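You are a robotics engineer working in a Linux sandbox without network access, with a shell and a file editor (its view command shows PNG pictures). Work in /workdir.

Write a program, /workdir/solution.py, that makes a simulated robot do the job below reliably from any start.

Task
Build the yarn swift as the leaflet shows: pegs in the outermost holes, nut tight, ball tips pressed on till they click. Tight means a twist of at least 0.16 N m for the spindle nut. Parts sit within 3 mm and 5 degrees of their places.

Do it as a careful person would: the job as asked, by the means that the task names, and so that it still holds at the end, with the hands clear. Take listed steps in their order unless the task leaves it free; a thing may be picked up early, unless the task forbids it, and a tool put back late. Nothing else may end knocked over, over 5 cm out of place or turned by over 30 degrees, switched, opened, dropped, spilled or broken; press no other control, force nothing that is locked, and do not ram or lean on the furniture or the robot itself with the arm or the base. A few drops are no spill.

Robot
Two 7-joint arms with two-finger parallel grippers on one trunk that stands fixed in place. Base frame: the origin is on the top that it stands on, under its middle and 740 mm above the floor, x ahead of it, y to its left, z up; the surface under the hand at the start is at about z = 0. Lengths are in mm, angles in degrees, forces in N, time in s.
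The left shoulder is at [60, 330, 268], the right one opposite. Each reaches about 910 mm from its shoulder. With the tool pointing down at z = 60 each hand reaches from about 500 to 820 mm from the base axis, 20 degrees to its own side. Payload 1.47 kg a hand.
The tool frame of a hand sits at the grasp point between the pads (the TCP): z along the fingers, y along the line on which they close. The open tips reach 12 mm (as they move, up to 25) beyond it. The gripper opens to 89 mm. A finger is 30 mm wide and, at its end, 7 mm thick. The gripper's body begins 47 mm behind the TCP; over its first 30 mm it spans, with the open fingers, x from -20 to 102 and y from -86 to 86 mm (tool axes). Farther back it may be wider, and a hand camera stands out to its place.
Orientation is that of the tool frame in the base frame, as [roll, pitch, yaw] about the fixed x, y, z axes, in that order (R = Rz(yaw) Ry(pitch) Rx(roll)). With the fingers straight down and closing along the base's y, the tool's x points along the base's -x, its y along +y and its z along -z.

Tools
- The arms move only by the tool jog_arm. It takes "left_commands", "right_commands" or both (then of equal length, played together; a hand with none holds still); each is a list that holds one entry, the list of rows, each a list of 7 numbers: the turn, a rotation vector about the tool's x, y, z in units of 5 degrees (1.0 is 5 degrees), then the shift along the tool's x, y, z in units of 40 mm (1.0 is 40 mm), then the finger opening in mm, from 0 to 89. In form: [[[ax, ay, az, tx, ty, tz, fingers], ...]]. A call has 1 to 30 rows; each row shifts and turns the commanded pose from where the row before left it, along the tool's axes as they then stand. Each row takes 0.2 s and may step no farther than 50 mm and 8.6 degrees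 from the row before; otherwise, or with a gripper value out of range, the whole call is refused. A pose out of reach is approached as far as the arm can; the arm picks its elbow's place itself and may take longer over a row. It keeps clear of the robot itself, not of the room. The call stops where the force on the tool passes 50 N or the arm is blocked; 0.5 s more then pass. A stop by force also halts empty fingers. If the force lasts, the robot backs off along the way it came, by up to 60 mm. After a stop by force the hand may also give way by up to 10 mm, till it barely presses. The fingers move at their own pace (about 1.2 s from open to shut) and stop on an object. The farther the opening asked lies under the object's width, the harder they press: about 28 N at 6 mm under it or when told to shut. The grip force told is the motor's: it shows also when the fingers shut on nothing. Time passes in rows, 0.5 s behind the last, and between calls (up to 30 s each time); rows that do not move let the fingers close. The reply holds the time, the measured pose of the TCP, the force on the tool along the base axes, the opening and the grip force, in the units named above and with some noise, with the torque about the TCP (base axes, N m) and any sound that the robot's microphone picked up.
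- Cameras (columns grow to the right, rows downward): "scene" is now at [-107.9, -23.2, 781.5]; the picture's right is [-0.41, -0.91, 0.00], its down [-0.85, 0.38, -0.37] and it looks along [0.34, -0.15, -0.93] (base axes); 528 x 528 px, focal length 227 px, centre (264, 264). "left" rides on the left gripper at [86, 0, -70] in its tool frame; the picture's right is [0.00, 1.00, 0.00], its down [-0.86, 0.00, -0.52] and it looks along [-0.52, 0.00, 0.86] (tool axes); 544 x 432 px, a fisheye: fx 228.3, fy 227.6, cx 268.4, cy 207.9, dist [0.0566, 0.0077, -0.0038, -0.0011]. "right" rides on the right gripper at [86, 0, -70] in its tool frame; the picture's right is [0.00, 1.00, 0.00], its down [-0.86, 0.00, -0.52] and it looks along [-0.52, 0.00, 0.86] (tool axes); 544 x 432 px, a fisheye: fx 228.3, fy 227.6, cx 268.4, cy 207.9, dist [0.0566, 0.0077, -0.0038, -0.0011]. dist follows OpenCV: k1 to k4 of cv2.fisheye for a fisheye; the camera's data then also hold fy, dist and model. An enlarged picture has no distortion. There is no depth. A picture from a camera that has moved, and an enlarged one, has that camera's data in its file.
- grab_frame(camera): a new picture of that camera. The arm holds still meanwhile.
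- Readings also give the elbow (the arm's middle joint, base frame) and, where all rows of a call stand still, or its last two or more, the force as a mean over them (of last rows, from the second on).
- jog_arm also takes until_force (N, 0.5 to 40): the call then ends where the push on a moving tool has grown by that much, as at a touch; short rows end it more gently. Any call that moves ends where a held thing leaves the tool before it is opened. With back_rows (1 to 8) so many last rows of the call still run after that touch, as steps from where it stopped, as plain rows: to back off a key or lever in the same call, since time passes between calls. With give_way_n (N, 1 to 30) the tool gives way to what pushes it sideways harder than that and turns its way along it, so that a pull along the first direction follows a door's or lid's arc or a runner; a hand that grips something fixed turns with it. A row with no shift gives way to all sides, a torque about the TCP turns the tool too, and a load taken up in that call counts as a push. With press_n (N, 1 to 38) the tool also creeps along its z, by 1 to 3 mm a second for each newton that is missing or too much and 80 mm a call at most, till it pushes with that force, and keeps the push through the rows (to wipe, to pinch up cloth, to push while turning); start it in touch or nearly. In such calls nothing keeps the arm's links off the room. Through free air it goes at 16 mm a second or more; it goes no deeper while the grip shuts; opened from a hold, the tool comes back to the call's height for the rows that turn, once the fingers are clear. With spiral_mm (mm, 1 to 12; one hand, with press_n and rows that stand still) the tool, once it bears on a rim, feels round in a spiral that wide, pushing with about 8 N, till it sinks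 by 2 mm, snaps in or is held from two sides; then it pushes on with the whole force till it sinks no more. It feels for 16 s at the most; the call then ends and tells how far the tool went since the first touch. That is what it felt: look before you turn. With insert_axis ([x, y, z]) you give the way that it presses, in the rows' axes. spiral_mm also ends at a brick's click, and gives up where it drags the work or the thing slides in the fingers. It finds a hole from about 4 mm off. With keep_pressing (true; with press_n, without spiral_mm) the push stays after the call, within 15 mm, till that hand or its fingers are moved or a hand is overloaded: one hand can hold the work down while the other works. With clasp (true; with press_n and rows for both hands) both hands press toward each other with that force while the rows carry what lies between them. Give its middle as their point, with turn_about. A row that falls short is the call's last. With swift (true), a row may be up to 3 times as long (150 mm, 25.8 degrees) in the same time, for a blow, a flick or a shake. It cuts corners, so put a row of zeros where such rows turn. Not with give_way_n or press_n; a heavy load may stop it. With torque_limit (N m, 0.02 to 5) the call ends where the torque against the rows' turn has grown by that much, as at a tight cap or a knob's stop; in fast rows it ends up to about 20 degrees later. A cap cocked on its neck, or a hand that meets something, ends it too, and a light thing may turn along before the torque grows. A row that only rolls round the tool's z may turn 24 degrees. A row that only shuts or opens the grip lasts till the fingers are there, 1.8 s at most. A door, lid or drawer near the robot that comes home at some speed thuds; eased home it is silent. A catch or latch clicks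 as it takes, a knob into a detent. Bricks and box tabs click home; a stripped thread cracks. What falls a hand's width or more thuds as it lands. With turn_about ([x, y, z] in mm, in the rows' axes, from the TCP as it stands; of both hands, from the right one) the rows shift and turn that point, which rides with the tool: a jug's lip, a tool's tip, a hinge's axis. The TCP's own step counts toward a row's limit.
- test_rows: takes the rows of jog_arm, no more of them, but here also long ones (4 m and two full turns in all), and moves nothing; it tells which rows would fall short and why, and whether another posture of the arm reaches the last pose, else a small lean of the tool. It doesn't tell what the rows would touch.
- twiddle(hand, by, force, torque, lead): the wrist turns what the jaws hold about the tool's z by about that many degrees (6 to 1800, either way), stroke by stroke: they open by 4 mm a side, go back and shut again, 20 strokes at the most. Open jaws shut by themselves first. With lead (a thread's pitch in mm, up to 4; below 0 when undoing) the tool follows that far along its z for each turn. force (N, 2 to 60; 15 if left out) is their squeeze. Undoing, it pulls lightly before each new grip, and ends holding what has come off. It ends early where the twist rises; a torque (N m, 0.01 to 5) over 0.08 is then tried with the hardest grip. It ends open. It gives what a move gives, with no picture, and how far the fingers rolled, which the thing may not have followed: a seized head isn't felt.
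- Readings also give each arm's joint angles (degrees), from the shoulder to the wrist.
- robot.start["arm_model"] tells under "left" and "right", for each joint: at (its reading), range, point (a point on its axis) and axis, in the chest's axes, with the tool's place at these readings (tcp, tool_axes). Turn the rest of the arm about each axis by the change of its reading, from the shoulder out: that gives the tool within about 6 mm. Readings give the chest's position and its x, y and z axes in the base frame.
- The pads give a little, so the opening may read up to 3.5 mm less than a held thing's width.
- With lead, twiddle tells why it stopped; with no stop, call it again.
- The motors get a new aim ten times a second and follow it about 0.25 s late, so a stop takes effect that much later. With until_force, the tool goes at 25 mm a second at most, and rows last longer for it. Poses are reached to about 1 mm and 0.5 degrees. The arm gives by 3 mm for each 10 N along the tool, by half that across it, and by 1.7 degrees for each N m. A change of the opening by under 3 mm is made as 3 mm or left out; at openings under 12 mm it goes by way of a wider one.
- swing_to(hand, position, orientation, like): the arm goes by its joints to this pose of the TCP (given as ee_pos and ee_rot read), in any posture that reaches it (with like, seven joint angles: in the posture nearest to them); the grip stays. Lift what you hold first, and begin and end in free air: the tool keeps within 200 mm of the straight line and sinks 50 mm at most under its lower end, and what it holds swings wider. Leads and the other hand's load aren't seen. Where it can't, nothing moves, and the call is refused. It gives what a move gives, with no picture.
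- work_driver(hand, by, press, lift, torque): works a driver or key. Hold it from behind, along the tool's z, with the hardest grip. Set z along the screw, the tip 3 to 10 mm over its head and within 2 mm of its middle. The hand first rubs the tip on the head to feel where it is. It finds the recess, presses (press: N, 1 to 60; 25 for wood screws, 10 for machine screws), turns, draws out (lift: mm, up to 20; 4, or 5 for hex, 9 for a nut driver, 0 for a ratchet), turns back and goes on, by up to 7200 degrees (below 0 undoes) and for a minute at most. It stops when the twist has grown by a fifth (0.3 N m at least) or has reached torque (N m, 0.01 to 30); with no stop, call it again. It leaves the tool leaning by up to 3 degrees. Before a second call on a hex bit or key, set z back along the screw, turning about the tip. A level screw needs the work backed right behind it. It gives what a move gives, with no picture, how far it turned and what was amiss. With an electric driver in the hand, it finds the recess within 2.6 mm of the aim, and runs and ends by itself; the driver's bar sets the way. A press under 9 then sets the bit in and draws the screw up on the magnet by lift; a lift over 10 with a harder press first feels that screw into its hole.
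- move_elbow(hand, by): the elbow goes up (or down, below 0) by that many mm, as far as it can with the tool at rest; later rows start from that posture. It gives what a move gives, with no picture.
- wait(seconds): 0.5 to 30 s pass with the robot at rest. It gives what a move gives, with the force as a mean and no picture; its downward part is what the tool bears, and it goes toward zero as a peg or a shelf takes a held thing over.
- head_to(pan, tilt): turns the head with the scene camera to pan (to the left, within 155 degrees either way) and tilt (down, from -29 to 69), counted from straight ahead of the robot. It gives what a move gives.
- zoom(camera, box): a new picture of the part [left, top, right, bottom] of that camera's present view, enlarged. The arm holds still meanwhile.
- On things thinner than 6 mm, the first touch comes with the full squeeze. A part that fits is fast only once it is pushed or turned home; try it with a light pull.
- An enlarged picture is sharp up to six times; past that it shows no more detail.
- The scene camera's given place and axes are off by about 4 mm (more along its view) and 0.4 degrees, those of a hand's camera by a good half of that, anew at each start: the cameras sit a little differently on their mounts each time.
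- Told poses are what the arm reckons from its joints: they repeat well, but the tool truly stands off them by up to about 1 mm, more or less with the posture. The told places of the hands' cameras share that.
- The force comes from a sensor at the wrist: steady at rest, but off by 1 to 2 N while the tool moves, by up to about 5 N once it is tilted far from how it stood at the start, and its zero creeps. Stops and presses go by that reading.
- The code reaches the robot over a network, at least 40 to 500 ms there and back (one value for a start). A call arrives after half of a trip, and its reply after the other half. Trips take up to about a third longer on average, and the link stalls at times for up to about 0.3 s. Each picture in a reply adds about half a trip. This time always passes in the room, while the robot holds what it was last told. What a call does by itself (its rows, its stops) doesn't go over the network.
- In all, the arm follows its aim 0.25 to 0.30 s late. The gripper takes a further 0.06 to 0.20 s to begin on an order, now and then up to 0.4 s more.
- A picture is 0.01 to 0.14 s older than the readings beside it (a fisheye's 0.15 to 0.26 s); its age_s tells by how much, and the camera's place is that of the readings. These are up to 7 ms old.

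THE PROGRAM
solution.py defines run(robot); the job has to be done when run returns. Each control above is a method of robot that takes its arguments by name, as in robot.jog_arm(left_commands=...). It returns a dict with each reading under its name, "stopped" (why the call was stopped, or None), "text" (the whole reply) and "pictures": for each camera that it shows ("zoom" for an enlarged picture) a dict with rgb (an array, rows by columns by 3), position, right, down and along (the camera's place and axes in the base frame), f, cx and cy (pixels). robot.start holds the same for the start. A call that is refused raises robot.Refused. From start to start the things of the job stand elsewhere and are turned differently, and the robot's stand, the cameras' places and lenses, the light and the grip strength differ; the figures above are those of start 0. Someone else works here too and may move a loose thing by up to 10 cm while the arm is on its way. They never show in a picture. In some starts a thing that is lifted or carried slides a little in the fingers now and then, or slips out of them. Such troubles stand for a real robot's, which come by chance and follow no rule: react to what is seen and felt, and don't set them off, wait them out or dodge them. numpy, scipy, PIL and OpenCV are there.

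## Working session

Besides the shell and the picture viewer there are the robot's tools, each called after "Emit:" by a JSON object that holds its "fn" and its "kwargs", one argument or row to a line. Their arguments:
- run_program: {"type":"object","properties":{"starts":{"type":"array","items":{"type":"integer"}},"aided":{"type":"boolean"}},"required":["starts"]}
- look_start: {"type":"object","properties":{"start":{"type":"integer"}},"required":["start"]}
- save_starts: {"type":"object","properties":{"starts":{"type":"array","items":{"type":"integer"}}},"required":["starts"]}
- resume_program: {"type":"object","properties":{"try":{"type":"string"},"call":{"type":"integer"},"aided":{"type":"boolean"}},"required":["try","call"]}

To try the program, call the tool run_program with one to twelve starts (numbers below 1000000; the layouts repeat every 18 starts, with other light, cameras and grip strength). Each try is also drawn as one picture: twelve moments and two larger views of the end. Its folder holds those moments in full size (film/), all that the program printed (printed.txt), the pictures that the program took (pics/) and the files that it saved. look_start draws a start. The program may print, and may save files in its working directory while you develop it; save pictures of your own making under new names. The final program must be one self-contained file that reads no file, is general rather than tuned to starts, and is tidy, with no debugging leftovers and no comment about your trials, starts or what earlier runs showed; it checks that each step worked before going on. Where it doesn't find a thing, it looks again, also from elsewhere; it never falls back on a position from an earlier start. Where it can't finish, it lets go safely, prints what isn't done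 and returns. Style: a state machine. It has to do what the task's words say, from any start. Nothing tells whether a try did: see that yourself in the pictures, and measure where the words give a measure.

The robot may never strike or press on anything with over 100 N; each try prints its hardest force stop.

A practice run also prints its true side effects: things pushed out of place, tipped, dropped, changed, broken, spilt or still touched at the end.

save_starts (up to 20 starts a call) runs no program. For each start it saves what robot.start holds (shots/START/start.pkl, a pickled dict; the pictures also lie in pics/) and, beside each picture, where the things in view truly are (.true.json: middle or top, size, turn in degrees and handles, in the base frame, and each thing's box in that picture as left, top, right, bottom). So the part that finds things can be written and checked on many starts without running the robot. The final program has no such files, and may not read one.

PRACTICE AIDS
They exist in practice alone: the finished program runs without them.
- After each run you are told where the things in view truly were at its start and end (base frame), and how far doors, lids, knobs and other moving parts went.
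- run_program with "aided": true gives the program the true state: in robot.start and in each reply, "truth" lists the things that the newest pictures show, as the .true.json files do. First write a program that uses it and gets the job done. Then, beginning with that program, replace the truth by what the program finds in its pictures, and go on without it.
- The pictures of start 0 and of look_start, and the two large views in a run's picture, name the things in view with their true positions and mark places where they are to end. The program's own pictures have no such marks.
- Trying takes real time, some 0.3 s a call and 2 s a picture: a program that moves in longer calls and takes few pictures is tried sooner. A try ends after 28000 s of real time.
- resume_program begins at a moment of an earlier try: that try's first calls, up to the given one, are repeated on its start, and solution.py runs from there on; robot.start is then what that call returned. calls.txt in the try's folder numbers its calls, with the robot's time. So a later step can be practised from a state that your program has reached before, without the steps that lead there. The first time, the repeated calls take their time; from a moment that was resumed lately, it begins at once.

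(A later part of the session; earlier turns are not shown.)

```bash
cd /workdir && cat src/20_vision.py
```

```text
# ---------------------------------------------------------------- pictures

# Colours as log(R/G), log(G/B) and log(G) against the table's: (middle, spread).
COLOURS = {
    'table': ((0, 0, -.1), (.09, .09, .7)),
    'white': ((.17, .2, .7), (.08, .09, .3)),
    'paper': ((.2, .27, .45), (.08, .1, .35)),
    'pine': ((.32, .48, .5), (.09, .14, .3)),
    'walnut': ((.42, .32, -.3), (.12, .11, .45)),
    'oak': ((.4, .52, -.15), (.1, .13, .4)),
    'cherry': ((.68, .52, -.4), (.13, .18, .5)),
    'red': ((1.08, .24, -.7), (.22, .14, .6)),
    'brass': ((.45, 1.15, -.1), (.17, .35, .6)),
}
TO_TONES = np.array([[1, 0, 0], [-1, 1, 1], [0, -1, 0]], np.float32)
# What is added to a pixel's values before their log is taken, and the green from which it may be burnt out.
BLACK, BURNT = 6, 205


def sample(image, pixels):
    """The image at pixel places of any shape; NaN outside of it."""
    spots = pixels.reshape(-1, pixels.shape[-2], 2).astype(np.float32)
    found = cv2.remap(image, spots, None, cv2.INTER_LINEAR, borderValue=(np.nan,) * 4)
    return found.reshape(pixels.shape[:-1] + image.shape[2:])


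class Picture:
    """A pinhole picture, its camera's told pose and the correction of that pose."""

    def __init__(self, data, mount=np.eye(4), gripper=None):
        self.gripper = gripper
        axes = np.stack([data['right'], data['down'], data['along']], 1)
        self.told = frame(data['position'], Rot.from_matrix(axes).as_matrix())
        self.pose = self.told @ mount
        self.focal, self.centre = data['f'], np.array([data['cx'], data['cy']]) - .5
        self.rgb = np.asarray(data['rgb'], np.float32)

    def project(self, points):
        local = (points - place_of(self.pose)) @ self.pose[:3, :3]
        return self.focal * local[..., :2] / np.maximum(local[..., 2:], 1e-3) + self.centre

    def scale(self, point):
        """Pixels per mm at a point."""
        return self.focal / ((point - place_of(self.pose)) @ self.pose[:3, 2])

    def hides(self, points):
        """Which points lie behind the fingers or the body of the camera's own gripper."""
        if self.gripper is None:
            return np.zeros(len(points), bool)
        tool, opening, reach = self.gripper
        points, eye = carry(inv(tool), points), carry(inv(tool), place_of(self.pose))
        x, y, z = np.moveaxis(eye + (points - eye)[:, None] * np.linspace(.3, 1, 60)[:, None], -1, 0)
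        out = abs(y) - opening / 2
        finger = (abs(x) < 16) & (z < reach + 1) & (out > -.5) & (out < np.interp(z, (-30, -5, reach), (45, 14, 9)))
        return np.any(finger | (x < 21) & (z < -45), 1)

    def tones(self, blur):
        return np.log(cv2.GaussianBlur(self.rgb, (0, 0), blur) + BLACK) @ TO_TONES

    def table_tone(self):
        """The tone of the blue table top, which serves as the white balance."""
        tones = self.tones(2)[::4, ::4][self.rgb[::4, ::4, 1] < BURNT]
        warmth = tones[:, 0] + tones[:, 1]
        return np.median(tones[warmth < np.percentile(warmth, 8) + .13], 0)

    def slopes(self, blur):
        """Structure tensor (xx, xy, yy) of the colour, with light and shade counting less."""
        image = np.log(cv2.GaussianBlur(self.rgb, (0, 0), blur) + 20) @ TO_TONES
        image *= np.float32([1, 1, .4]) * blur
        dy, dx = np.gradient(image, axis=(0, 1))
        return np.stack([(dx * dx).sum(2), (dx * dy).sum(2), (dy * dy).sum(2)], 2)


def likeness(tones, table, *colours):
    """How much each tone looks like one of the colours, from 0 to 1. Pine may be brighter than a picture can show."""
    looks = {colour: (table + COLOURS[colour][0], COLOURS[colour][1]) for colour in colours}
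    if 'pine' in looks:
        middle, spread = looks['pine']
        looks['washed out'] = np.minimum(middle @ inv(TO_TONES), math.log(255 + BLACK)) @ TO_TONES, spread
    miss = np.min([np.sum(((tones - middle) / spread) ** 2, -1) for middle, spread in looks.values()], 0)
    return np.nan_to_num(1 / (1 + (miss / 5) ** 3)).astype(np.float32)


# ---------------------------------------------------------------- finding things from afar

# Seen from above at a height: a rectangle, or a disc (no width), of some colours on the table.
# A sighting's score is told as a share of the least that counts as clear.
Patch = namedtuple('Patch', 'colours height length width least')
PATCHES = {
    'foot': Patch(('walnut',), 18, 300, 40, .66),
    'arm': Patch(('pine',), 15, 440, 34, .6),
    'rack': Patch(('oak', 'cherry'), 20, 232, 50, .5),
    'leaflet': Patch(('paper',), 0, 420, 10, .6),
    'spacer': Patch(('cherry',), 20, 40, 0, .6),
    'washer': Patch(('white',), 6, 32, 0, .75),
    'nut': Patch(('brass',), 8, 26, 0, .55),
    'ball': Patch(('red',), 12, 26, 0, .4),
    'peg': Patch(('cherry',), 9, 108, 14, .6),
    'tipped base': Patch(('walnut',), 30, 300, 24, .66),
}
CELL, DIM = 2.5, .7
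Sighting = namedtuple('Sighting', 'score pose')


def patch_points(kind):
    """Sample points inside a thing's patch and around it."""
    length, width = PATCHES[kind].length, PATCHES[kind].width
    if not width:
        rim = flat(np.arange(0, 360, 22.5))[:, :2]
        return (np.vstack([rim * length * .27, rim * length * .38]),
                np.vstack([rim * (length * .62 + 4), rim * (length * .62 + 8)]))
    along = np.linspace(4 - length / 2, length / 2 - 4, 16)
    ends = [(s * (length / 2 + gap), 0) for s in (1, -1) for gap in (6, 9, 12, 16)]
    if kind == 'leaflet':
        return np.array([(x, 5) for x in along]), np.array([(x, -9) for x in along] + ends)
    inside = [(x, s * (width / 2 - 5)) for x in along for s in (1, -1)]
    return np.array(inside), np.array([(x, s * (width / 2 + 9)) for x in along for s in (1, -1)] + ends)


def sight(picture, kind):
    """The likely places of a kind of thing in a picture from high up."""
    colours, height, length, width, least = PATCHES[kind]
    eye = place_of(picture.pose)
    corner = np.array([-300., eye[1] - 700])
    cells = np.stack(np.meshgrid(np.arange(450), np.arange(560), indexing='ij'), -1)
    ground = np.dstack([corner + CELL * cells, np.full(cells.shape[:2], height)])
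    tones, table = sample(picture.tones(.8), picture.project(ground)), picture.table_tone()
    own = likeness(tones, table, *colours)
    around = likeness(tones, table, 'table', *(('cherry',) if kind == 'rack' else ()))
    inside, outside = patch_points(kind)

    def rate(spots, yaws):
        turns = upright((0, 0, 0), yaws)[:, :2, :2] / CELL
        means = [np.nan_to_num(sample(image, (spots[:, None] + points @ turns.transpose(0, 2, 1))[..., ::-1])).mean(1)
                 for image, points in ((own, inside), (around, outside))]
        return means[0] * means[1]

    step, span = 2 if width else 1, int(((width or length) * 1.2 + 24) / CELL)
    likely = (cv2.blur(own, (5, 5)) > .25) & (cv2.blur(around, (span, span)) > .1)
    seeds = np.argwhere(likely[::step, ::step])[:30000] * step
    if not len(seeds):
        return []
    yaws = [0] if not width else np.arange(-140, -39, 3) if kind == 'leaflet' else np.arange(0, 180, 3)
    scores = np.array([rate(seeds, np.full(len(seeds), yaw)) for yaw in yaws])
    best, found = scores.max(0), []
    fine = lattice(*[np.linspace(-3, 3, 13)] * 2, np.linspace(-3, 3, 13) if width else [0])
    while len(found) < 30 and best.max() > .15:
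        i = best.argmax()
        trials = fine + [*seeds[i], yaws[scores[:, i].argmax()]]
        rates = rate(trials[:, :2], trials[:, 2])
        x, y, yaw = trials[rates >= rates.max() * .97].mean(0)
        pose = upright([*(corner + CELL * np.array([x, y])), 0], yaw)
        found.append(Sighting(float(rates.max()) / least, pose))
        local = abs((seeds - [x, y]) * CELL @ pose[:2, :2])
        best[(local[:, 0] < length * .7) & (local[:, 1] < (width or length) * .7)] = 0
    return [s for s in found if s.score > DIM]


def table_sides(pictures):
    """The y of the table's right and left edge, as far as the pictures show it."""
    ys = np.arange(-1300., 1300, 10)
    ground = np.stack(np.meshgrid(np.arange(0., 700, 10), ys, [0.]), -1)[:, :, 0]
    blue = np.zeros(ground.shape[:2], bool)
    for picture in pictures:
        tones, table = sample(picture.tones(.8), picture.project(ground)), picture.table_tone()
        dull = tones[..., 2] < min(table[2] + .5, math.log(BURNT))
        blue |= dull & (likeness(tones, table, 'table') > .6)
    rows = ys[blue.sum(1) >= 8]
    if not len(rows):
        raise Trouble('the table is not in view')
    return rows.min(), rows.max()


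# ---------------------------------------------------------------- measuring from near by

def outline(solids, pose, eye):
    """Points on the edges that an eye sees of a body, and their directions, in its own frame."""
    eye = carry(inv(pose), eye)
    points, tangents = (np.vstack(v) for v in zip(*(e for s in solids for e in s.edges(eye))))
    rays = points[:, None] + unit(eye - points)[:, None] * np.geomspace(1.2, 110, 22)[:, None]
    seen = ~np.any([s.holds(rays).any(1) for s in solids], 0)
    return points[seen], tangents[seen]


def edge_strength(slopes, pixels, normals):
    xx, xy, yy = np.moveaxis(sample(slopes, pixels), -1, 0)
    u, v = normals[..., 0], normals[..., 1]
    across = np.maximum(xx * u * u + 2 * xy * u * v + yy * v * v, 0)
    return np.sqrt(across) - np.sqrt(np.maximum(xx + yy - across, 0))


class Trace:
    """A body's outline in one picture, and the picture's edges next to it."""
    MARGIN = 6

    def __init__(self, picture, solids, pose):
        self.picture = picture
        points, tangents = outline(solids, pose, place_of(picture.pose))
        pixels = picture.project(carry(pose, points))
        inside = np.all((pixels > self.MARGIN) & (pixels < len(picture.rgb) - self.MARGIN), 1)
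        inside &= ~picture.hides(carry(pose, points))
        self.points, self.pixels = points[inside], pixels[inside]
        ahead = picture.project(carry(pose, self.points + .1 * tangents[inside])) - self.pixels
        self.normals = unit(ahead[:, ::-1] * [1, -1])
        self.scale = picture.scale(carry(pose, self.points))

    def snap(self, slopes, span):
        """Takes for each point the strongest edge within span mm across the outline."""
        offsets = np.linspace(-span, span, 33)
        steps = self.normals[:, None] * (self.scale[:, None] * offsets)[..., None]
        strength = np.nan_to_num(edge_strength(slopes, self.pixels[:, None] + steps, self.normals[:, None]))
        peaks = np.zeros_like(strength)
        middle = strength[:, 1:-1]
        peaks[:, 1:-1] = middle * ((middle >= strength[:, 2:]) & (middle >= strength[:, :-2]))
        rows, best = np.arange(len(peaks)), (peaks * (1 - .6 * (offsets / span) ** 2)).argmax(1)
        self.edges = self.pixels + steps[rows, best]
        self.weights = np.clip(peaks[rows, best] / .02 - .2, 0, 1)

    def misses(self, pose):
        pixels = self.picture.project(carry(pose, self.points))
        return np.sum((pixels - self.edges) * self.normals, 1) / self.scale


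Fit = namedtuple('Fit', 'pose support traces')
CLEAR, SEEN, FAINT = .62, .45, .3


def fit(pictures, solids, guess, spread, search, about=np.eye(4)):
    """Lays a body's outline on the edges in the pictures.

    spread tells how far the pose may be off, as shift and turn of a frame about that rides on the body.
    The shifts up to search (by axis) are tried out first. support is the share of the outline found.
    """
    spread, six = np.array(spread, float), np.zeros(6)
    free = spread > 0
    traces = [Trace(p, solids, guess) for p in pictures]
    if min(len(t.points) for t in traces) < 12:
        return Fit(guess, 0., traces)
    step = max(.5, max(search) / 20)
    grid = lattice(*[np.arange(-(s // step), s // step + 1) * step for s in search])
    score = 0
    for t in traces:
        few = slice(None, None, 1 + len(t.points) // 250)
        pixels = t.picture.project(carry(guess, t.points[few] + grid[:, None] @ about[:3, :3].T))
        blur = max(1.2, .8 * step * np.median(t.scale))
        strength = np.nan_to_num(edge_strength(t.picture.slopes(blur), pixels, t.normals[few]))
        score = score + (strength / (abs(strength) + .04)).mean(1)
    six[:3] = grid[np.argmax(score)]
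    slopes = [p.slopes(1.5) for p in pictures]

    def pose_at(values):
        six[free] = values
        return guess @ about @ nudge(six) @ inv(about)

    def residuals(values):
        pose = pose_at(values)
        return np.concatenate([t.weights * t.misses(pose) for t in traces] + [.25 * values / spread[free]])

    pose = guess @ about @ nudge(six) @ inv(about)
    for span in (2.5, 1.6, 1., .7):
        traces = [Trace(p, solids, pose) for p in pictures]
        if min(len(t.points) for t in traces) < 12:
            return Fit(guess, 0., traces)
        for t, s in zip(traces, slopes):
            t.snap(s, span)
        pose = pose_at(least_squares(residuals, six[free], loss='cauchy', f_scale=span / 4, max_nfev=12).x)
    support = min(np.mean(t.weights * (abs(t.misses(pose)) < .5)) for t in traces)
    return Fit(pose, float(support), traces)


def best_fit(fits):
    return max(fits, key=lambda f: f.support * len(f.traces[0].points))


def shows(picture, solids, pose):
    """The share of a body's outline that the picture shows at a pose."""
    trace = Trace(picture, solids, pose)
    if len(trace.points) < 12:
        return 0.
    trace.snap(picture.slopes(1.5), 1.5)
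    return float(np.mean(trace.weights * (abs(trace.misses(pose)) < 1.2)))


def turn_of(picture, part):
    """How far a bar has turned about its middle, by up to an eighth of a round."""
    solids, slopes = part.kind.solids[:-1], picture.slopes(3)

    def score(trial):
        trace = Trace(picture, solids, trial)
        if len(trace.points) < 12:
            return -1
        strength = np.nan_to_num(edge_strength(slopes, trace.pixels[None], trace.normals))
        return np.mean(strength / (abs(strength) + .04))

    guess = max(part.pose @ upright((0, 0, 0), np.arange(-44, 44.1, .75)), key=score)
    found = fit([picture], solids, guess, (1, 1, 0, 0, 0, 2), (0, 0, 0))
    return wrap(yaw_of(found.pose) - yaw_of(part.pose))


def fit_rest(picture, part):
    """The fit of that way to rest on the table which explains most of a part's edges."""
    ground, fits = part.ground, []
    for tilt in RESTS[part.name]:
        rest, turned = resting(part.name, tilt), bool(tilt % 180)
        spread = (8, 8, 0, 0, 0, 8 * bool(turned or part.kind.length))
        for yaw in range(0, 360, 360 if not turned else 90 if part.name in ('base', 'peg') else 15):
            guess = ground @ upright((0, 0, 0), yaw) @ rest
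            fits.append(fit([picture], part.kind.solids, guess, spread, (15, 15, 0), inv(rest)))
    return max(fits, key=lambda f: len(f.traces[0].points) * (f.support - .5) + 4 * f.pose[2, 2] - 99 * (not f.support))


def fit_mount(pictures, solids, guess):
    """Corrects a camera's place on its hand from pictures of one body: the correction and the body's pose."""
    spread = np.array([2.5] * 3 + [.25] * 3 + [30, 30, .3, 5])
    values = np.zeros(10)

    def pose_at(v):
        for picture in pictures:
            picture.pose = picture.told @ nudge(v[:6])
        return guess @ upright(v[6:9], v[9])

    def residuals(v):
        pose = pose_at(v)
        return np.concatenate([t.weights * t.misses(pose) for t in traces] + [.5 * v / spread])

    for search in (10, 2):
        pose = pose_at(values)
        fits = [fit([p], solids, pose, (5, 5, 1.5, 0, 0, 2), (search, search, 0)) for p in pictures]
        traces = [f.traces[0] for f in fits if f.support > .35]
        if len(traces) < 3:
            raise Trouble('the spindle is not seen well enough to check the camera')
        values = least_squares(residuals, values, loss='soft_l1', f_scale=.25, max_nfev=30).x
    return nudge(values[:6]), pose_at(values)
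```

```bash
cd /workdir && cat src/40_room.py
```

```text
# ---------------------------------------------------------------- keeping clear of things

# A box about a pose; radius rounds its upright edges outward and pad all of them.
Obstacle = namedtuple('Obstacle', 'pose half radius pad', defaults=(0., 0.))
TABLE_FAR, WALL_GAP = 750., 85.
# Nearer than this to the other arm, or to a shoulder's column, the robot may refuse a move.
ARM_GAP, COLUMN_GAP = 64., 16.
LEAFLET_SLANT, LEAFLET_LEAN = 305., 30.


def post(x, y, radius, bottom, top):
    return Obstacle(frame((x, y, (bottom + top) / 2)), (0, 0, (top - bottom) / 2), radius)


MAST = [post(0, 0, 52, 0, 98), Obstacle(nudge([-72, 0, 450, 0, -4.6, 0]), (0, 0, 380), 34.)]


def obstacles_of(name, pose):
    kind = KINDS[name]
    if name == 'leaflet':
        sheet = pose @ nudge([0, 0, 0, -LEAFLET_LEAN, 0, 0]) @ frame((0, 0, LEAFLET_SLANT / 2))
        return [Obstacle(sheet, (kind.length / 2, 2, LEAFLET_SLANT / 2)),
                Obstacle(pose @ frame((0, 230, kind.top / 2)), (kind.length / 2, 80, kind.top / 2))]
    middle, half = pose @ frame((0, 0, (kind.bottom + kind.top) / 2)), (kind.top - kind.bottom) / 2
    if not kind.length:
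        return [Obstacle(middle, (0, 0, half), kind.width / 2)]
    found = [Obstacle(middle, (kind.length / 2, kind.width / 2, half))]
    if name == 'base':
        found.append(Obstacle(pose @ frame((0, 0, SPINDLE_TOP / 2)), (0, 0, SPINDLE_TOP / 2), 4.))
    return found


def gaps(obstacles, balls):
    """The least distance between the obstacles and each row of balls (x, y, z, radius)."""
    centres = balls[..., :3].reshape(-1, 3).T
    least = np.full(centres.shape[1], 999.)
    for o in obstacles:
        x, y, z = abs(o.pose[:3, :3].T @ (centres - place_of(o.pose)[:, None])) - np.reshape(o.half, (3, 1))
        side = np.sqrt(np.maximum(x, 0) ** 2 + np.maximum(y, 0) ** 2) + np.minimum(np.maximum(x, y), 0) - o.radius
        gap = np.sqrt(np.maximum(side, 0) ** 2 + np.maximum(z, 0) ** 2) + np.minimum(np.maximum(side, z), 0)
        least = np.minimum(least, gap - o.pad)
    return (least.reshape(balls.shape[:-1]) - balls[..., 3]).min(-1)


def placed(poses, balls):
    """Balls given in a frame, at each of that frame's poses."""
    centres = balls[:, :3] @ np.swapaxes(poses[..., :3, :3], -1, -2) + place_of(poses)[..., None, :]
    return np.concatenate([centres, np.broadcast_to(balls[:, 3:], centres.shape[:-1] + (1,))], -1)


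def part_balls(name):
    kind = KINDS[name]
    if kind.length:
        end = (kind.length - kind.width) / 2 + 4
        return np.array([(x, 0, kind.top / 2, kind.width / 2) for x in np.linspace(-end, end, int(end / 10))])
    heights = np.arange(kind.bottom + 7, kind.top, 14) if name == 'peg' else [kind.top / 2]
    return np.array([(0, 0, z, kind.width / 2) for z in heights])


def gripper_balls(opening):
    pad, tip, knuckle = opening / 2, tip_reach(opening), 33 + .43 * opening
    half = [(x, pad + 3.5, tip - 4, 4) for x in (-11, 0, 11)]
    half += [(x, pad + 6, tip - back, 6.5) for x in (-9, 9) for back in (15, 27)]
    half += [(0, pad + 16, -14, 15), (0, knuckle, -34, 16), (0, 28, -64, 20), (0, 16, -112, 34), (-34, 8, -92, 20)]
    middle = [(0, 0, -66, 19), (50, 0, -80, 18), (86, 0, -72, 20), (0, 0, -160, 44)]
    return np.array(half + [(x, -y, z, r) for x, y, z, r in half] + middle)


def arm_balls(chain, q):
    """Balls along the upper arm and along the rest of the arm, and the tool's poses."""
    points, axes, tool = chain.forward(q)
    shoulder, top, elbow, wrist, hub = (points[:, j] for j in (1, 2, 3, 4, 6))
    fore = unit(axes[:, 4] * np.sign(dot(axes[:, 4], wrist - elbow))[:, None])

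    def stack(*balls):
        return np.stack([np.c_[centre, np.full(len(q), radius)] for centre, radius in balls], 1)

    upper = stack((shoulder, 68), *((shoulder + (top - shoulder) * share, 62) for share in (.25, .5, .75)))
    rest = stack((elbow, 80), *((wrist - fore * back, 56) for back in (280, 210, 140, 70)), (wrist, 60),
                 (hub, 44), (hub - tool[:, :3, 2] * 50, 48), (hub - tool[:, :3, 2] * 97, 56))
    return upper, rest, tool


def shortest_way(chain, nodes, clearance, margin):
    """The joint angles on the way from the first node to the second; near these two it may pass closer than margin."""
    allowed = np.minimum(clearance(nodes) - 3, margin)
    cost = norm((nodes[:, None] - nodes) * [1, 1, 1, .7, .3, .3, .3]) + 25
    clear = set()
    while True:
        before = dijkstra(cost, indices=0, return_predecessors=True)[1]
        if before[1] < 0:
            return None
        path = [1]
        while path[0]:
            path.insert(0, before[path[0]])
        for a, b in set(zip(path, path[1:])) - clear:
            line = np.linspace(nodes[a], nodes[b], 6 + int(abs(nodes[b] - nodes[a]).max() / 2))
            gone = np.r_[0, np.cumsum(norm(np.diff(place_of(chain.forward(line)[2]), axis=0)))] * margin / 250
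            needed = np.minimum(allowed[a] + gone, allowed[b] + gone[-1] - gone)
            if np.any(clearance(line) < np.minimum(needed, margin)):
                cost[a, b] = cost[b, a] = 0
                break
            clear.add((a, b))
        else:
            return nodes[path[1:]]


class Room:
    """What stands where, and ways for the arms between it."""
    MARGIN = 25.

    def __init__(self, hands, table_sides):
        self.hands, self.table_sides, self.leeway = hands, table_sides, 0.
        self.parts = [Part(name) for name in KIT]

    def named(self, *names):
        return [part for part in self.parts if part.name in names]

    def missing(self):
        return [part for part in self.parts if part.pose is None]

    def shapes(self, parts):
        return [o for part in parts if part.pose is not None for o in obstacles_of(part.name, part.pose)]

    def take_stock(self, pictures):
        """Looks for the missing parts in pictures from high up.

        Where these show the whole table, dim signs count for a part that was seen before.
        """
        seen, robot = {}, MAST + self.columns()
        for part in self.missing():
            if part in self.racked():
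                continue
            patches = [part.kind.patch] + ['tipped base'] * bool(part.name == 'base' and part.misses)
            if patches[0] not in seen:
                seen[patches[0]] = [(s, place_of(picture.pose)) for picture, patch in product(pictures, patches)
                                    for s in sight(picture, patch)]
            taken = robot + self.shapes(other for other in self.parts if other not in self.racked())
            tall = robot + self.shapes(other for other in self.parts if other.name == 'leaflet'
                                       or other.kind.patch == patches[0] and (other.fitted or other.name == 'peg'))
            free = [s._replace(score=s.score - .12 * sum(norm(place_of(s.pose - miss)) < 15 for miss in part.misses))
                    for s, eye in seen[patches[0]] if gaps(taken, np.array([[*place_of(s.pose)[:2], 3, 6]])) > 0
                    and gaps(tall, np.linspace([*place_of(s.pose), 6], [*eye, 6], 60)) > 0]
            best = max(free, key=lambda s: s.score, default=None)
            if best and best.score > (DIM if part.misses and len(pictures) > 1 else 1):
                part.find(best.pose)
                self.fill_rack()

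    def racked(self):
        """The pegs that have not left the rack."""
        return [peg for peg in self.named('peg') if not (peg.fitted or peg.misses)]

    def fill_rack(self):
        rack, = self.named('rack')
        for peg, x in zip(self.named('peg'), RACK_PLACES):
            if rack.pose is not None and peg in self.racked():
                peg.pose = rack.pose @ frame((x, 0, rack.kind.top))

    def on_table(self, balls):
        x, y = balls[..., 0], balls[..., 1]
        return np.all((x > 0) & (y > self.table_sides[0]) & (y < self.table_sides[1]), -1)

    def walls(self):
        return [Obstacle(frame((0, self.table_sides[0] - WALL_GAP - 500, 0)), (2000, 500, 2000)),
                Obstacle(frame((TABLE_FAR + WALL_GAP + 500, 0, 0)), (500, 2000, 2000))]

    def columns(self):
        return [post(*hand.chain.shoulder[:2], 64, 0, 290) for hand in self.hands]

    def obstacles(self, hand, without=()):
        """Everything that a hand's arm has to keep clear of, but the table."""
        found = self.walls() + MAST + [column._replace(pad=COLUMN_GAP - self.leeway) for column in self.columns()]
        for other in self.hands:
            if other is not hand:
                upper, rest, tool = arm_balls(other.chain, other.joints[None])
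                balls = np.vstack([upper[0], rest[0], placed(tool[0], gripper_balls(other.opening)[-8:])])
                found += [Obstacle(frame(ball[:3]), (0, 0, 0), 0., ball[3] + ARM_GAP - self.leeway) for ball in balls]
        return found + self.shapes(part for part in self.parts if part is not hand.load and part not in without)

    def clearance(self, hand, q, obstacles, tool_balls):
        """How far the arm, with these balls at its tool, keeps from the obstacles and from itself."""
        upper, rest, tool = arm_balls(hand.chain, q)
        carried = placed(tool, tool_balls)
        apart = norm(carried[:, :, None, :3] - upper[:, None, :, :3]) - carried[:, :, None, 3] - upper[:, None, :, 3]
        return np.minimum.reduce([gaps(obstacles, np.hstack([rest, carried])), apart.min((1, 2)),
                                  gaps(self.walls(), upper) + self.MARGIN])

    def route(self, hand, start, goal, obstacles, tool_balls):
        """Joint angles to swing through, one after the other, from start to goal; or None."""
        obstacles = obstacles + [Obstacle(frame((0, 0, -500)), (2000, 2000, 500))]
        ends = hand.chain.forward(np.stack([start, goal]))[2]
        vias = [raised(end, by) for end in ends for by in (40, 90, 150, 220)]
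        vias += [shifted(end, (by, 0, by / 2)) for end in ends for by in (70, 150)]
        vias += [raised(end @ frame(UP * ahead), by) for end in ends if end[2, 2] > -.95
                 for ahead, by in ((60, 70), (-50, 15), (-120, 40))]
        foot = hand.chain.shoulder * [1, 1, 0]
        for share in (0, .5, 1):
            pose = hand.chain.forward((start + (goal - start) * share)[None])[2][0]
            out = unit(place_of(pose) * [1, 1, 0] - foot)
            vias += [frame(foot + out * radius + UP * z, pose[:3, :3])
                     for radius in (240, 340, 440) for z in (200, 290, 380)]
        q, ok = hand.chain.inverse(np.array(vias))
        q = np.vstack([q[ok], *hand.trail])

        def clearance(joints):
            return self.clearance(hand, joints, obstacles, tool_balls)

        for margin in (self.MARGIN, self.MARGIN / 3):
            path = shortest_way(hand.chain, np.vstack([start, goal, q[clearance(q) > margin]]), clearance, margin)
            if path is not None:
                return path
        return None

    def travel(self, hand, goal):
        """Swings a hand, with what it holds, to a pose in free air."""
        q, ok = hand.chain.inverse(goal)
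        obstacles, balls = self.obstacles(hand), gripper_balls(hand.width)
        free = ok[0] and self.clearance(hand, q, obstacles, balls)[0] > -5
        if hand.load:
            balls = np.vstack([balls, placed(hand.load_pose, part_balls(hand.load.name))])
        path = self.route(hand, hand.joints, q[0], obstacles, balls) if free else None
        if path is None:
            raise Trouble(f'the {hand.name} hand has no free way to {place_of(goal).round()}')
        stops, hand.trail = [], [hand.joints, *path]
        for a, b in zip(hand.trail, path):
            count = 1 + int(abs(b - a)[0] / 75)
            stops += [a + (b - a) * (k + 1) / count for k in range(count)]
        for joints in stops[:-1]:
            hand.swing(hand.chain.forward(joints[None])[2][0], joints)
        hand.swing(goal, stops[-1])
```

```bash
cd /workdir && cat src/50_plan.py
```

```text
# ---------------------------------------------------------------- planning

HOVER, LIFT, FINGER_PLAY, FINGER_HALF = 70., 10., 14., 15.
ARM_LEVEL = 70.
QUARTERS = (0, 90, 180, 270)
LOWER_ARM, UPPER_ARM, NUT = 4, 5, 7
TALL = ('base', 'peg')

# A step of the leaflet: the part, the step whose part carries it, and its place on that part.
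Step = namedtuple('Step', 'name on place')
STEPS = [
    Step('base', None, np.eye(4)),
    Step('foot', 0, upright((0, 0, 0), 90)),
    Step('spacer', 0, frame((0, 0, 22))),
    Step('washer', 0, frame((0, 0, 62))),
    Step('lower arm', 0, frame((0, 0, ARM_LEVEL))),
    Step('upper arm', LOWER_ARM, upright((0, 0, 0), 90)),
    Step('washer', 0, frame((0, 0, ARM_LEVEL + 18))),
    Step('nut', 0, frame((0, 0, ARM_LEVEL + 28))),
    *(Step('peg', arm, upright(flat(yaw) * PEG_RADIUS + UP * 18, yaw))
      for arm in (LOWER_ARM, UPPER_ARM) for yaw in (0, 180)),
    *(Step('ball', peg, frame((0, 0, PEG_SHOULDER))) for peg in range(8, 12)),
]

# How a part is taken: the width between the fingers, how low their tips may go, and the choices
# of lean, of the place along a bar and of the camera's heading.
Grip = namedtuple('Grip', 'width floor leans offsets headings', defaults=((0,), (0,)))
GRIPS = {
    'base': Grip(8.2, 58, (0, 15, 28), (0,), range(0, 180, 15)),
    'foot': Grip(40, 2.5, (0, 12), (68,)),
    'lower arm': Grip(34, 2, (0, 12, -12), (44, 70), (180, 0)),
    'upper arm': Grip(34, 2, (0, 12, -12), (44, 70), (180, 0)),
    'spacer': Grip(38, 27, (0, 12, -12)),
    'washer': Grip(32, 1, (0, 7, -7)),
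    'nut': Grip(30.5, 3, (0,)),
    'peg': Grip(14, 45, (0, 15, -15, 30)),
    'ball': Grip(27.8, 1.5, (0, 12, -12)),
}
# Leans, and holds off the pads' middle, that only serve to fetch a small part out of a tight corner.
STEEP_LEANS, EDGE_OFFSETS = (12, 20, 27, 33, -20, -27, -35, -45), (0, 9, -9)
# The hand can lean this far either way at the table, so it rights a fallen part by up to their difference.
LEAST_LEAN, MOST_LEAN = -62, 33
FALLEN_LEANS = (LEAST_LEAN, -45, -20, 0, 20, MOST_LEAN)
FALLEN_OFFSETS = {'base': (34, 60), 'peg': (6, -24, 34), 'ball': (-2,)}
DRAG, DRAG_LEANS = 45., (0, 15, 30, -15, -30, -45, -58)
DRAG_OFFSETS = {'base': (45, -45), 'lower arm': (45, -45), 'foot': (0, 50, -50), 'upper arm': (0, 50, -50),
                'washer': (0, 9), 'nut': (0, 9)}

# A push fit: the heights over its seat at which a part meets its mate, gets tight, stays on by itself
# and is handed over to the fingertips; the steps of force that lead it in, and the most that the fingers' hold bears.
PushFit = namedtuple('PushFit', 'meets tight stays enough forces firm')
PUSH_FITS = {'peg': PushFit(PEG_STEM, 12.5, 10.5, 4, (7, 11, 14), 14),
             'ball': PushFit(PEG_TOP - PEG_SHOULDER, 9.5, 8, 4.5, (3.5, 5, 6.5), 10)}
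PUSH_TILT = 7.


def hover_over(part, picks, slant):
    """From where the hand comes to a part: from over it or, slanting, along the fingers."""
    if part.name in TALL:
        return raised(picks, HOVER * (2 if part.fallen else 1))
    return raised(picks, LIFT) @ frame(UP * (LIFT - HOVER)) if slant else raised(picks, HOVER)


class Move(namedtuple('Move', 'score hand part width hold pick put slant drags', defaults=(False,))):
    """hold is the tool's pose in the part's frame; pick and put are the tool's poses in the room."""

    @property
    def hover(self):
        return hover_over(self.part, self.pick, self.slant)


def grips_of(part, cornered):
    """The grips to try on a part; more of them if it lies where the usual ones don't reach it."""
    grip = GRIPS[part.name]
    if part.fallen:
        offsets = FALLEN_OFFSETS.get(part.name, (0,))
        grip = Grip(44 if part.name == 'spacer' else grip.width, 1.5, FALLEN_LEANS, offsets, (180, 0))
        return [grip if cornered else grip._replace(offsets=offsets[:1], headings=(180,))]
    if cornered and not part.kind.length:
        return [grip._replace(leans=STEEP_LEANS), grip._replace(leans=(0, 7, -7), offsets=EDGE_OFFSETS)]
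    return [grip]


def holds_of(part, grip):
    """Tool poses in a part's frame, each with its drawback."""
    found, toll = [], .06 if part.fallen else 12 / max(*grip.leans, 1)
    own_bar = obstacles_of('base', np.eye(4))[:1] if part.name == 'base' else []
    for lean, offset, heading in product(grip.leans, grip.offsets, grip.headings):
        # The fingers' lower corner stands so near that their slanting edge meets the part low down.
        side, a = math.copysign(1, lean), math.radians(abs(lean))
        beside = min(FINGER_HALF * math.cos(a), min(part.kind.top / 4 - 1, 4) / max(math.tan(a), .01))
        corner = downward((offset, 0, grip.floor) + flat(heading) * side * beside, heading, lean)
        hold = inv(part.rest) @ corner @ frame((-side * FINGER_HALF, 0, -tip_reach(grip.width)))
        if gaps(own_bar, placed(hold, gripper_balls(grip.width + FINGER_PLAY))) > 2:
            found.append((hold, abs(lean) * toll + (offset - grip.offsets[0]) ** 2 / 30))
    return found


def spins(name, pose):
    """A part's pose at each heading that will do as well."""
    turns = upright((0, 0, 0), np.arange(0., 360, 180 if KINDS[name].length else 15))
    return frame(place_of(pose), turns[:, :3, :3] @ pose[:3, :3])


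def alike(part):
    """The poses in which a part would lie just as it does."""
    return spins(part.name, part.pose) if abs(part.pose[2, 2]) > .99 else part.pose[None]


def needs_righting(part):
    return part.fallen and part.name not in TALL


def next_poses(part, target):
    """Where a part may go next: to the target or, if it has to be righted first, less tilted to where it lies."""
    if not needs_righting(part):
        return spins(part.name, target)
    now = round(tilt_of(part.pose))
    least = now + LEAST_LEAN - MOST_LEAN
    tilt = min([rest for rest in RESTS[part.name] if least <= rest < now], default=least)
    return spins(part.name, part.ground @ resting(part.name, tilt))


def rise_over(name, target):
    """How far over its place a part is brought, so that the camera sees that place."""
    if name in PUSH_FITS or tilt_of(target) > 5 or target[2, 3] < 1 and name != 'foot':
        return 60.
    return SPINDLE_TOP - target[2, 3] + (30 if KINDS[name].length else 62 if name == 'spacer' else 42)


def ease(room, hand, stops, obstacles, opening):
    """How well a hand can work at each of some poses: a score and the joint angles.

    stops holds these poses and, alike, the others that it passes on the same errand without a change of posture.
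    """
    poses = np.concatenate(stops)
    q, ok = hand.chain.inverse(poses)
    first, gap = q[:len(stops[0])], np.full(len(q), -1.)
    ok &= (abs(q - np.tile(first, (len(stops), 1))).max(1) < 70) & ~hand.shuns(poses)
    if ok.any():
        gap[ok] = room.clearance(hand, q[ok], obstacles, gripper_balls(opening))
    score = np.minimum(gap, 20) - np.maximum(abs(q[:, 6]) - 60, 0) / 20 - np.maximum(abs(q[:, 3] - 104) - 64, 0) / 2
    return np.where(gap > 2, score, -np.inf).reshape(len(stops), -1).min(0), first


def stops_for(room, name, puts, target):
    """The tool's poses over a part's place, on it and, where it is pushed on, with the cross tipped."""
    stops = [puts, raised(puts, rise_over(name, target))]
    if name in PUSH_FITS and target[2, 3] > ARM_LEVEL:
        hub = place_of(room.named('base')[0].pose) + UP * ARM_LEVEL
        stops.append(tipping(hub, place_of(target), PUSH_TILT) @ puts)
    return stops


def moves_for(room, hand, part, targets, cornered=False, slant=False):
    """Ways for one hand to bring a part to one of the target poses, which share one place."""
    grips, target = grips_of(part, cornered), targets[0]
    obstacles, opening = room.obstacles(hand, without=[part]), grips[0].width + FINGER_PLAY
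    below = [p for p in room.parts if p.fitted and norm(place_of(p.pose)[:2] - place_of(target)[:2]) < 10]
    beside = room.obstacles(hand, without=[part] + below)
    found = []
    for hold, drawback in (entry for grip in grips for entry in holds_of(part, grip)):
        picks, puts = alike(part) @ hold, targets @ hold
        if not LEAST_LEAN - 1 < math.degrees(math.atan2(-puts[0, 2, 0], -puts[0, 2, 2])) < MOST_LEAN + 1:
            continue
        pick_scores, pick_q = ease(room, hand, [picks, hover_over(part, picks, slant)], obstacles, opening)
        if pick_scores.max() == -np.inf:
            continue
        put_scores, put_q = ease(room, hand, stops_for(room, part.name, puts, target), beside, opening)
        scores = pick_scores[:, None] + put_scores - abs(pick_q[:, None, 6] - put_q[:, 6]) / 40 - drawback
        for i, j in zip(*np.unravel_index(np.argsort(-scores, None)[:4], scores.shape)):
            if scores[i, j] > -np.inf:
                found.append(Move(scores[i, j], hand, part, grips[0].width, hold, picks[i], puts[j], slant))
    return found


def can_carry(room, move):
    """Whether a free way leads to a part that has strayed, and from where a part is lifted to where it is lowered."""
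    hand, name, load_pose = move.hand, move.part.name, inv(move.hold)
    ends = np.stack([move.hover, raised(move.put, rise_over(name, move.put @ load_pose))])
    q, empty = hand.chain.inverse(ends)[0], gripper_balls(hand.width)
    if move.part.misses and room.route(hand, hand.joints, q[0], room.obstacles(hand), empty) is None:
        return False
    if move.drags:
        return True
    balls = np.vstack([gripper_balls(move.width), placed(load_pose, part_balls(name))])
    obstacles = room.obstacles(hand, without=[move.part])
    return room.clearance(hand, q, obstacles, balls).min() > 1 and room.route(hand, *q, obstacles, balls) is not None


def best_of(room, moves):
    return next((move for move in sorted(moves, key=lambda move: -move.score)[:8] if can_carry(room, move)), None)


def moves_toward(room, hand, parts, target):
    return [move for part in parts for move in moves_for(room, hand, part, next_poses(part, target))]


def rank_sites(room, hand, near):
    """Poses for the base foot near a pose, by the room that they leave the swift and the hand."""
    base, = room.named('base')
    grid = lattice(np.arange(-100., 241, 10), np.arange(-200., 201, 10), np.arange(-85., 86, 5))
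    sites = upright(place_of(near) + grid * [1, 1, 0], yaw_of(near) + grid[:, 2])
    fixed = room.walls() + MAST + room.columns()
    lying = fixed + room.shapes(p for p in room.parts if p is not base)
    standing = fixed + room.shapes(room.named('leaflet', 'rack'))
    standing += [post(*place_of(p.pose)[:2], 60 if p.kind.length else 30, 0, 200)
                 for p in room.named('lower arm', 'upper arm', 'washer', 'nut', 'peg', 'ball')]

    def cross(radii, z, radius):
        return np.array([(*(flat(yaw) * r)[:2], z, radius) for yaw in QUARTERS for r in radii])

    ends = placed(sites, cross([PEG_RADIUS], 0, 0))[..., :2]
    spans = norm(ends - hand.chain.shoulder[:2])
    score = np.minimum.reduce([norm(place_of(sites)[:, :2] - hand.chain.shoulder[:2]) - 195,
                               spans.min(1) - 130, 620 - spans.max(1), ends[..., 0].min(1) - 60,
                               ends[..., 1].min(1) - room.table_sides[0], room.table_sides[1] - ends[..., 1].max(1)])
    for obstacles, balls in ((lying, cross(range(30, 140, 26), 11, 22)),
                             (standing, np.vstack([cross(range(80, 210, 25), 78, 19), cross([PEG_RADIUS], 170, 25)]))):
        open_ = score > 0
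        score[open_] = np.minimum(score[open_], gaps(obstacles, placed(sites[open_], balls)))
    score = np.minimum(score, 45) - norm(grid[:, :2]) / 60 - abs(grid[:, 2]) / 40 - 999 * (score < 5)
    while score.max() > -100:
        best = score.argmax()
        yield sites[best]
        score[norm((grid - grid[best]) * [1, 1, 2]) < 35] = -999


def landings(room, worker, part, target):
    """The part as it would lie at free places from which the worker can bring it on; the handiest first."""
    room, (right, left) = copy(room), room.table_sides
    room.parts = [other for other in room.parts if other is not part]
    taken = MAST + room.columns() + room.shapes(room.parts)
    spots = lattice(np.arange(60., 520, 30), np.arange(right + 60, left - 60, 30), [0.])
    spots = spots[gaps(taken, placed(frame(spots), np.array([(0, 0, z, 60) for z in (10, 70, 130)]))) > 0]
    spots = spots[np.argsort(norm(spots - place_of(part.pose + target) / 2))]
    for spot, turn in product(spots[:120:5], (0, 45, -45, 90) if part.fallen or part.kind.length else (0,)):
        landing = Part(part.name, upright(spot, heading_of(worker.chain.shoulder - spot) + turn) @ part.rest)
        balls = placed(landing.pose, part_balls(part.name))
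        if (room.on_table(balls) and gaps(taken, balls) > 15
                and any(move.score > 10 for move in moves_toward(room, worker, [landing], target))):
            yield landing


def best_relay(room, worker, parts, target, slant):
    """A move that sets one of the parts down where the worker can take it."""
    for hand, part in product(sorted(room.hands, key=lambda h: h is not worker), parts):
        choices = (moves_for(room, hand, part, alike(landing), True, slant)
                   for landing in islice(landings(room, worker, part, target), 12))
        for moves in islice(filter(None, choices), 4):
            move = best_of(room, moves)
            if move:
                return move
    return None


def ways_out(room, part):
    """The best free shifts along the table for a cornered part, each with the room that it has after it."""
    taken = [o._replace(pad=40) for o in MAST + room.columns()] + room.shapes(p for p in room.parts if p is not part)
    ways = DRAG * flat(np.arange(0., 360, 15))
    poses = shifted(part.pose, np.linspace(0, 1, 8)[:, None, None] * ways)
    free = gaps(taken, placed(poses, part_balls(part.name)))
    open_ = (free[0] < 50) & (free.min(0) > np.minimum(free[0], 8) - 2)
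    open_ &= room.on_table(place_of(part.pose) + 2 * ways[:, None])
    return sorted(zip(ways[open_], free[-1, open_]), key=lambda entry: -entry[1])[:3]


def best_drag(room, parts):
    """A move that slides one of the parts out of a tight corner under the shut fingertips."""
    found = []
    for hand, part in product(room.hands, parts):
        kind, width, obstacles = part.kind, GRIPS[part.name].width, room.obstacles(hand, without=[part])
        offsets, headings, leans = lattice(DRAG_OFFSETS.get(part.name, (0,)), range(0, 360, 15), DRAG_LEANS).T
        top = place_of(part.ground) + UP * 2 * carry(part.pose, UP * (kind.bottom + kind.top) / 2)[2]
        for (way, free), slant in product(ways_out(room, part), (False, True)):
            picks = downward(top + np.outer(offsets, part.pose[:3, 0] if kind.length else unit(way)), headings, leans)
            picks = picks @ frame(np.outer(np.sign(leans), (-FINGER_HALF, 0, 0)) - UP * SHUT_TIP)
            puts = shifted(picks, way)
            stops = [picks, puts, hover_over(part, puts, slant), hover_over(part, picks, slant)]
            scores = np.minimum(ease(room, hand, stops, obstacles, 0)[0],
                                ease(room, hand, stops[-1:], obstacles, width + FINGER_PLAY)[0])
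            scores += free - abs(leans) / 4 - abs(offsets) / 8
            i = scores.argmax()
            if scores[i] > -np.inf:
                hold = inv(part.pose) @ picks[i]
                found.append(Move(scores[i], hand, part, width, hold, picks[i], puts[i], slant, drags=True))
    return best_of(room, found)


def rehearse(room, hand, site):
    """How many of the steps a hand can do with the base at a site."""
    room, built = copy(room), []
    room.parts = [copy(part) for part in room.parts]
    for step in STEPS:
        target = site if step.on is None else built[step.on].pose @ step.place
        spare = [part for part in room.named(step.name) if not part.fitted]
        move = best_of(room, moves_toward(room, hand, spare, target))
        part = move.part if move else spare[0]
        if not move and (part.kind.length and not part.misses or not any(landings(room, hand, part, target))):
            break
        part.pose, part.fitted = target, True
        built.append(part)
    return len(built)
```

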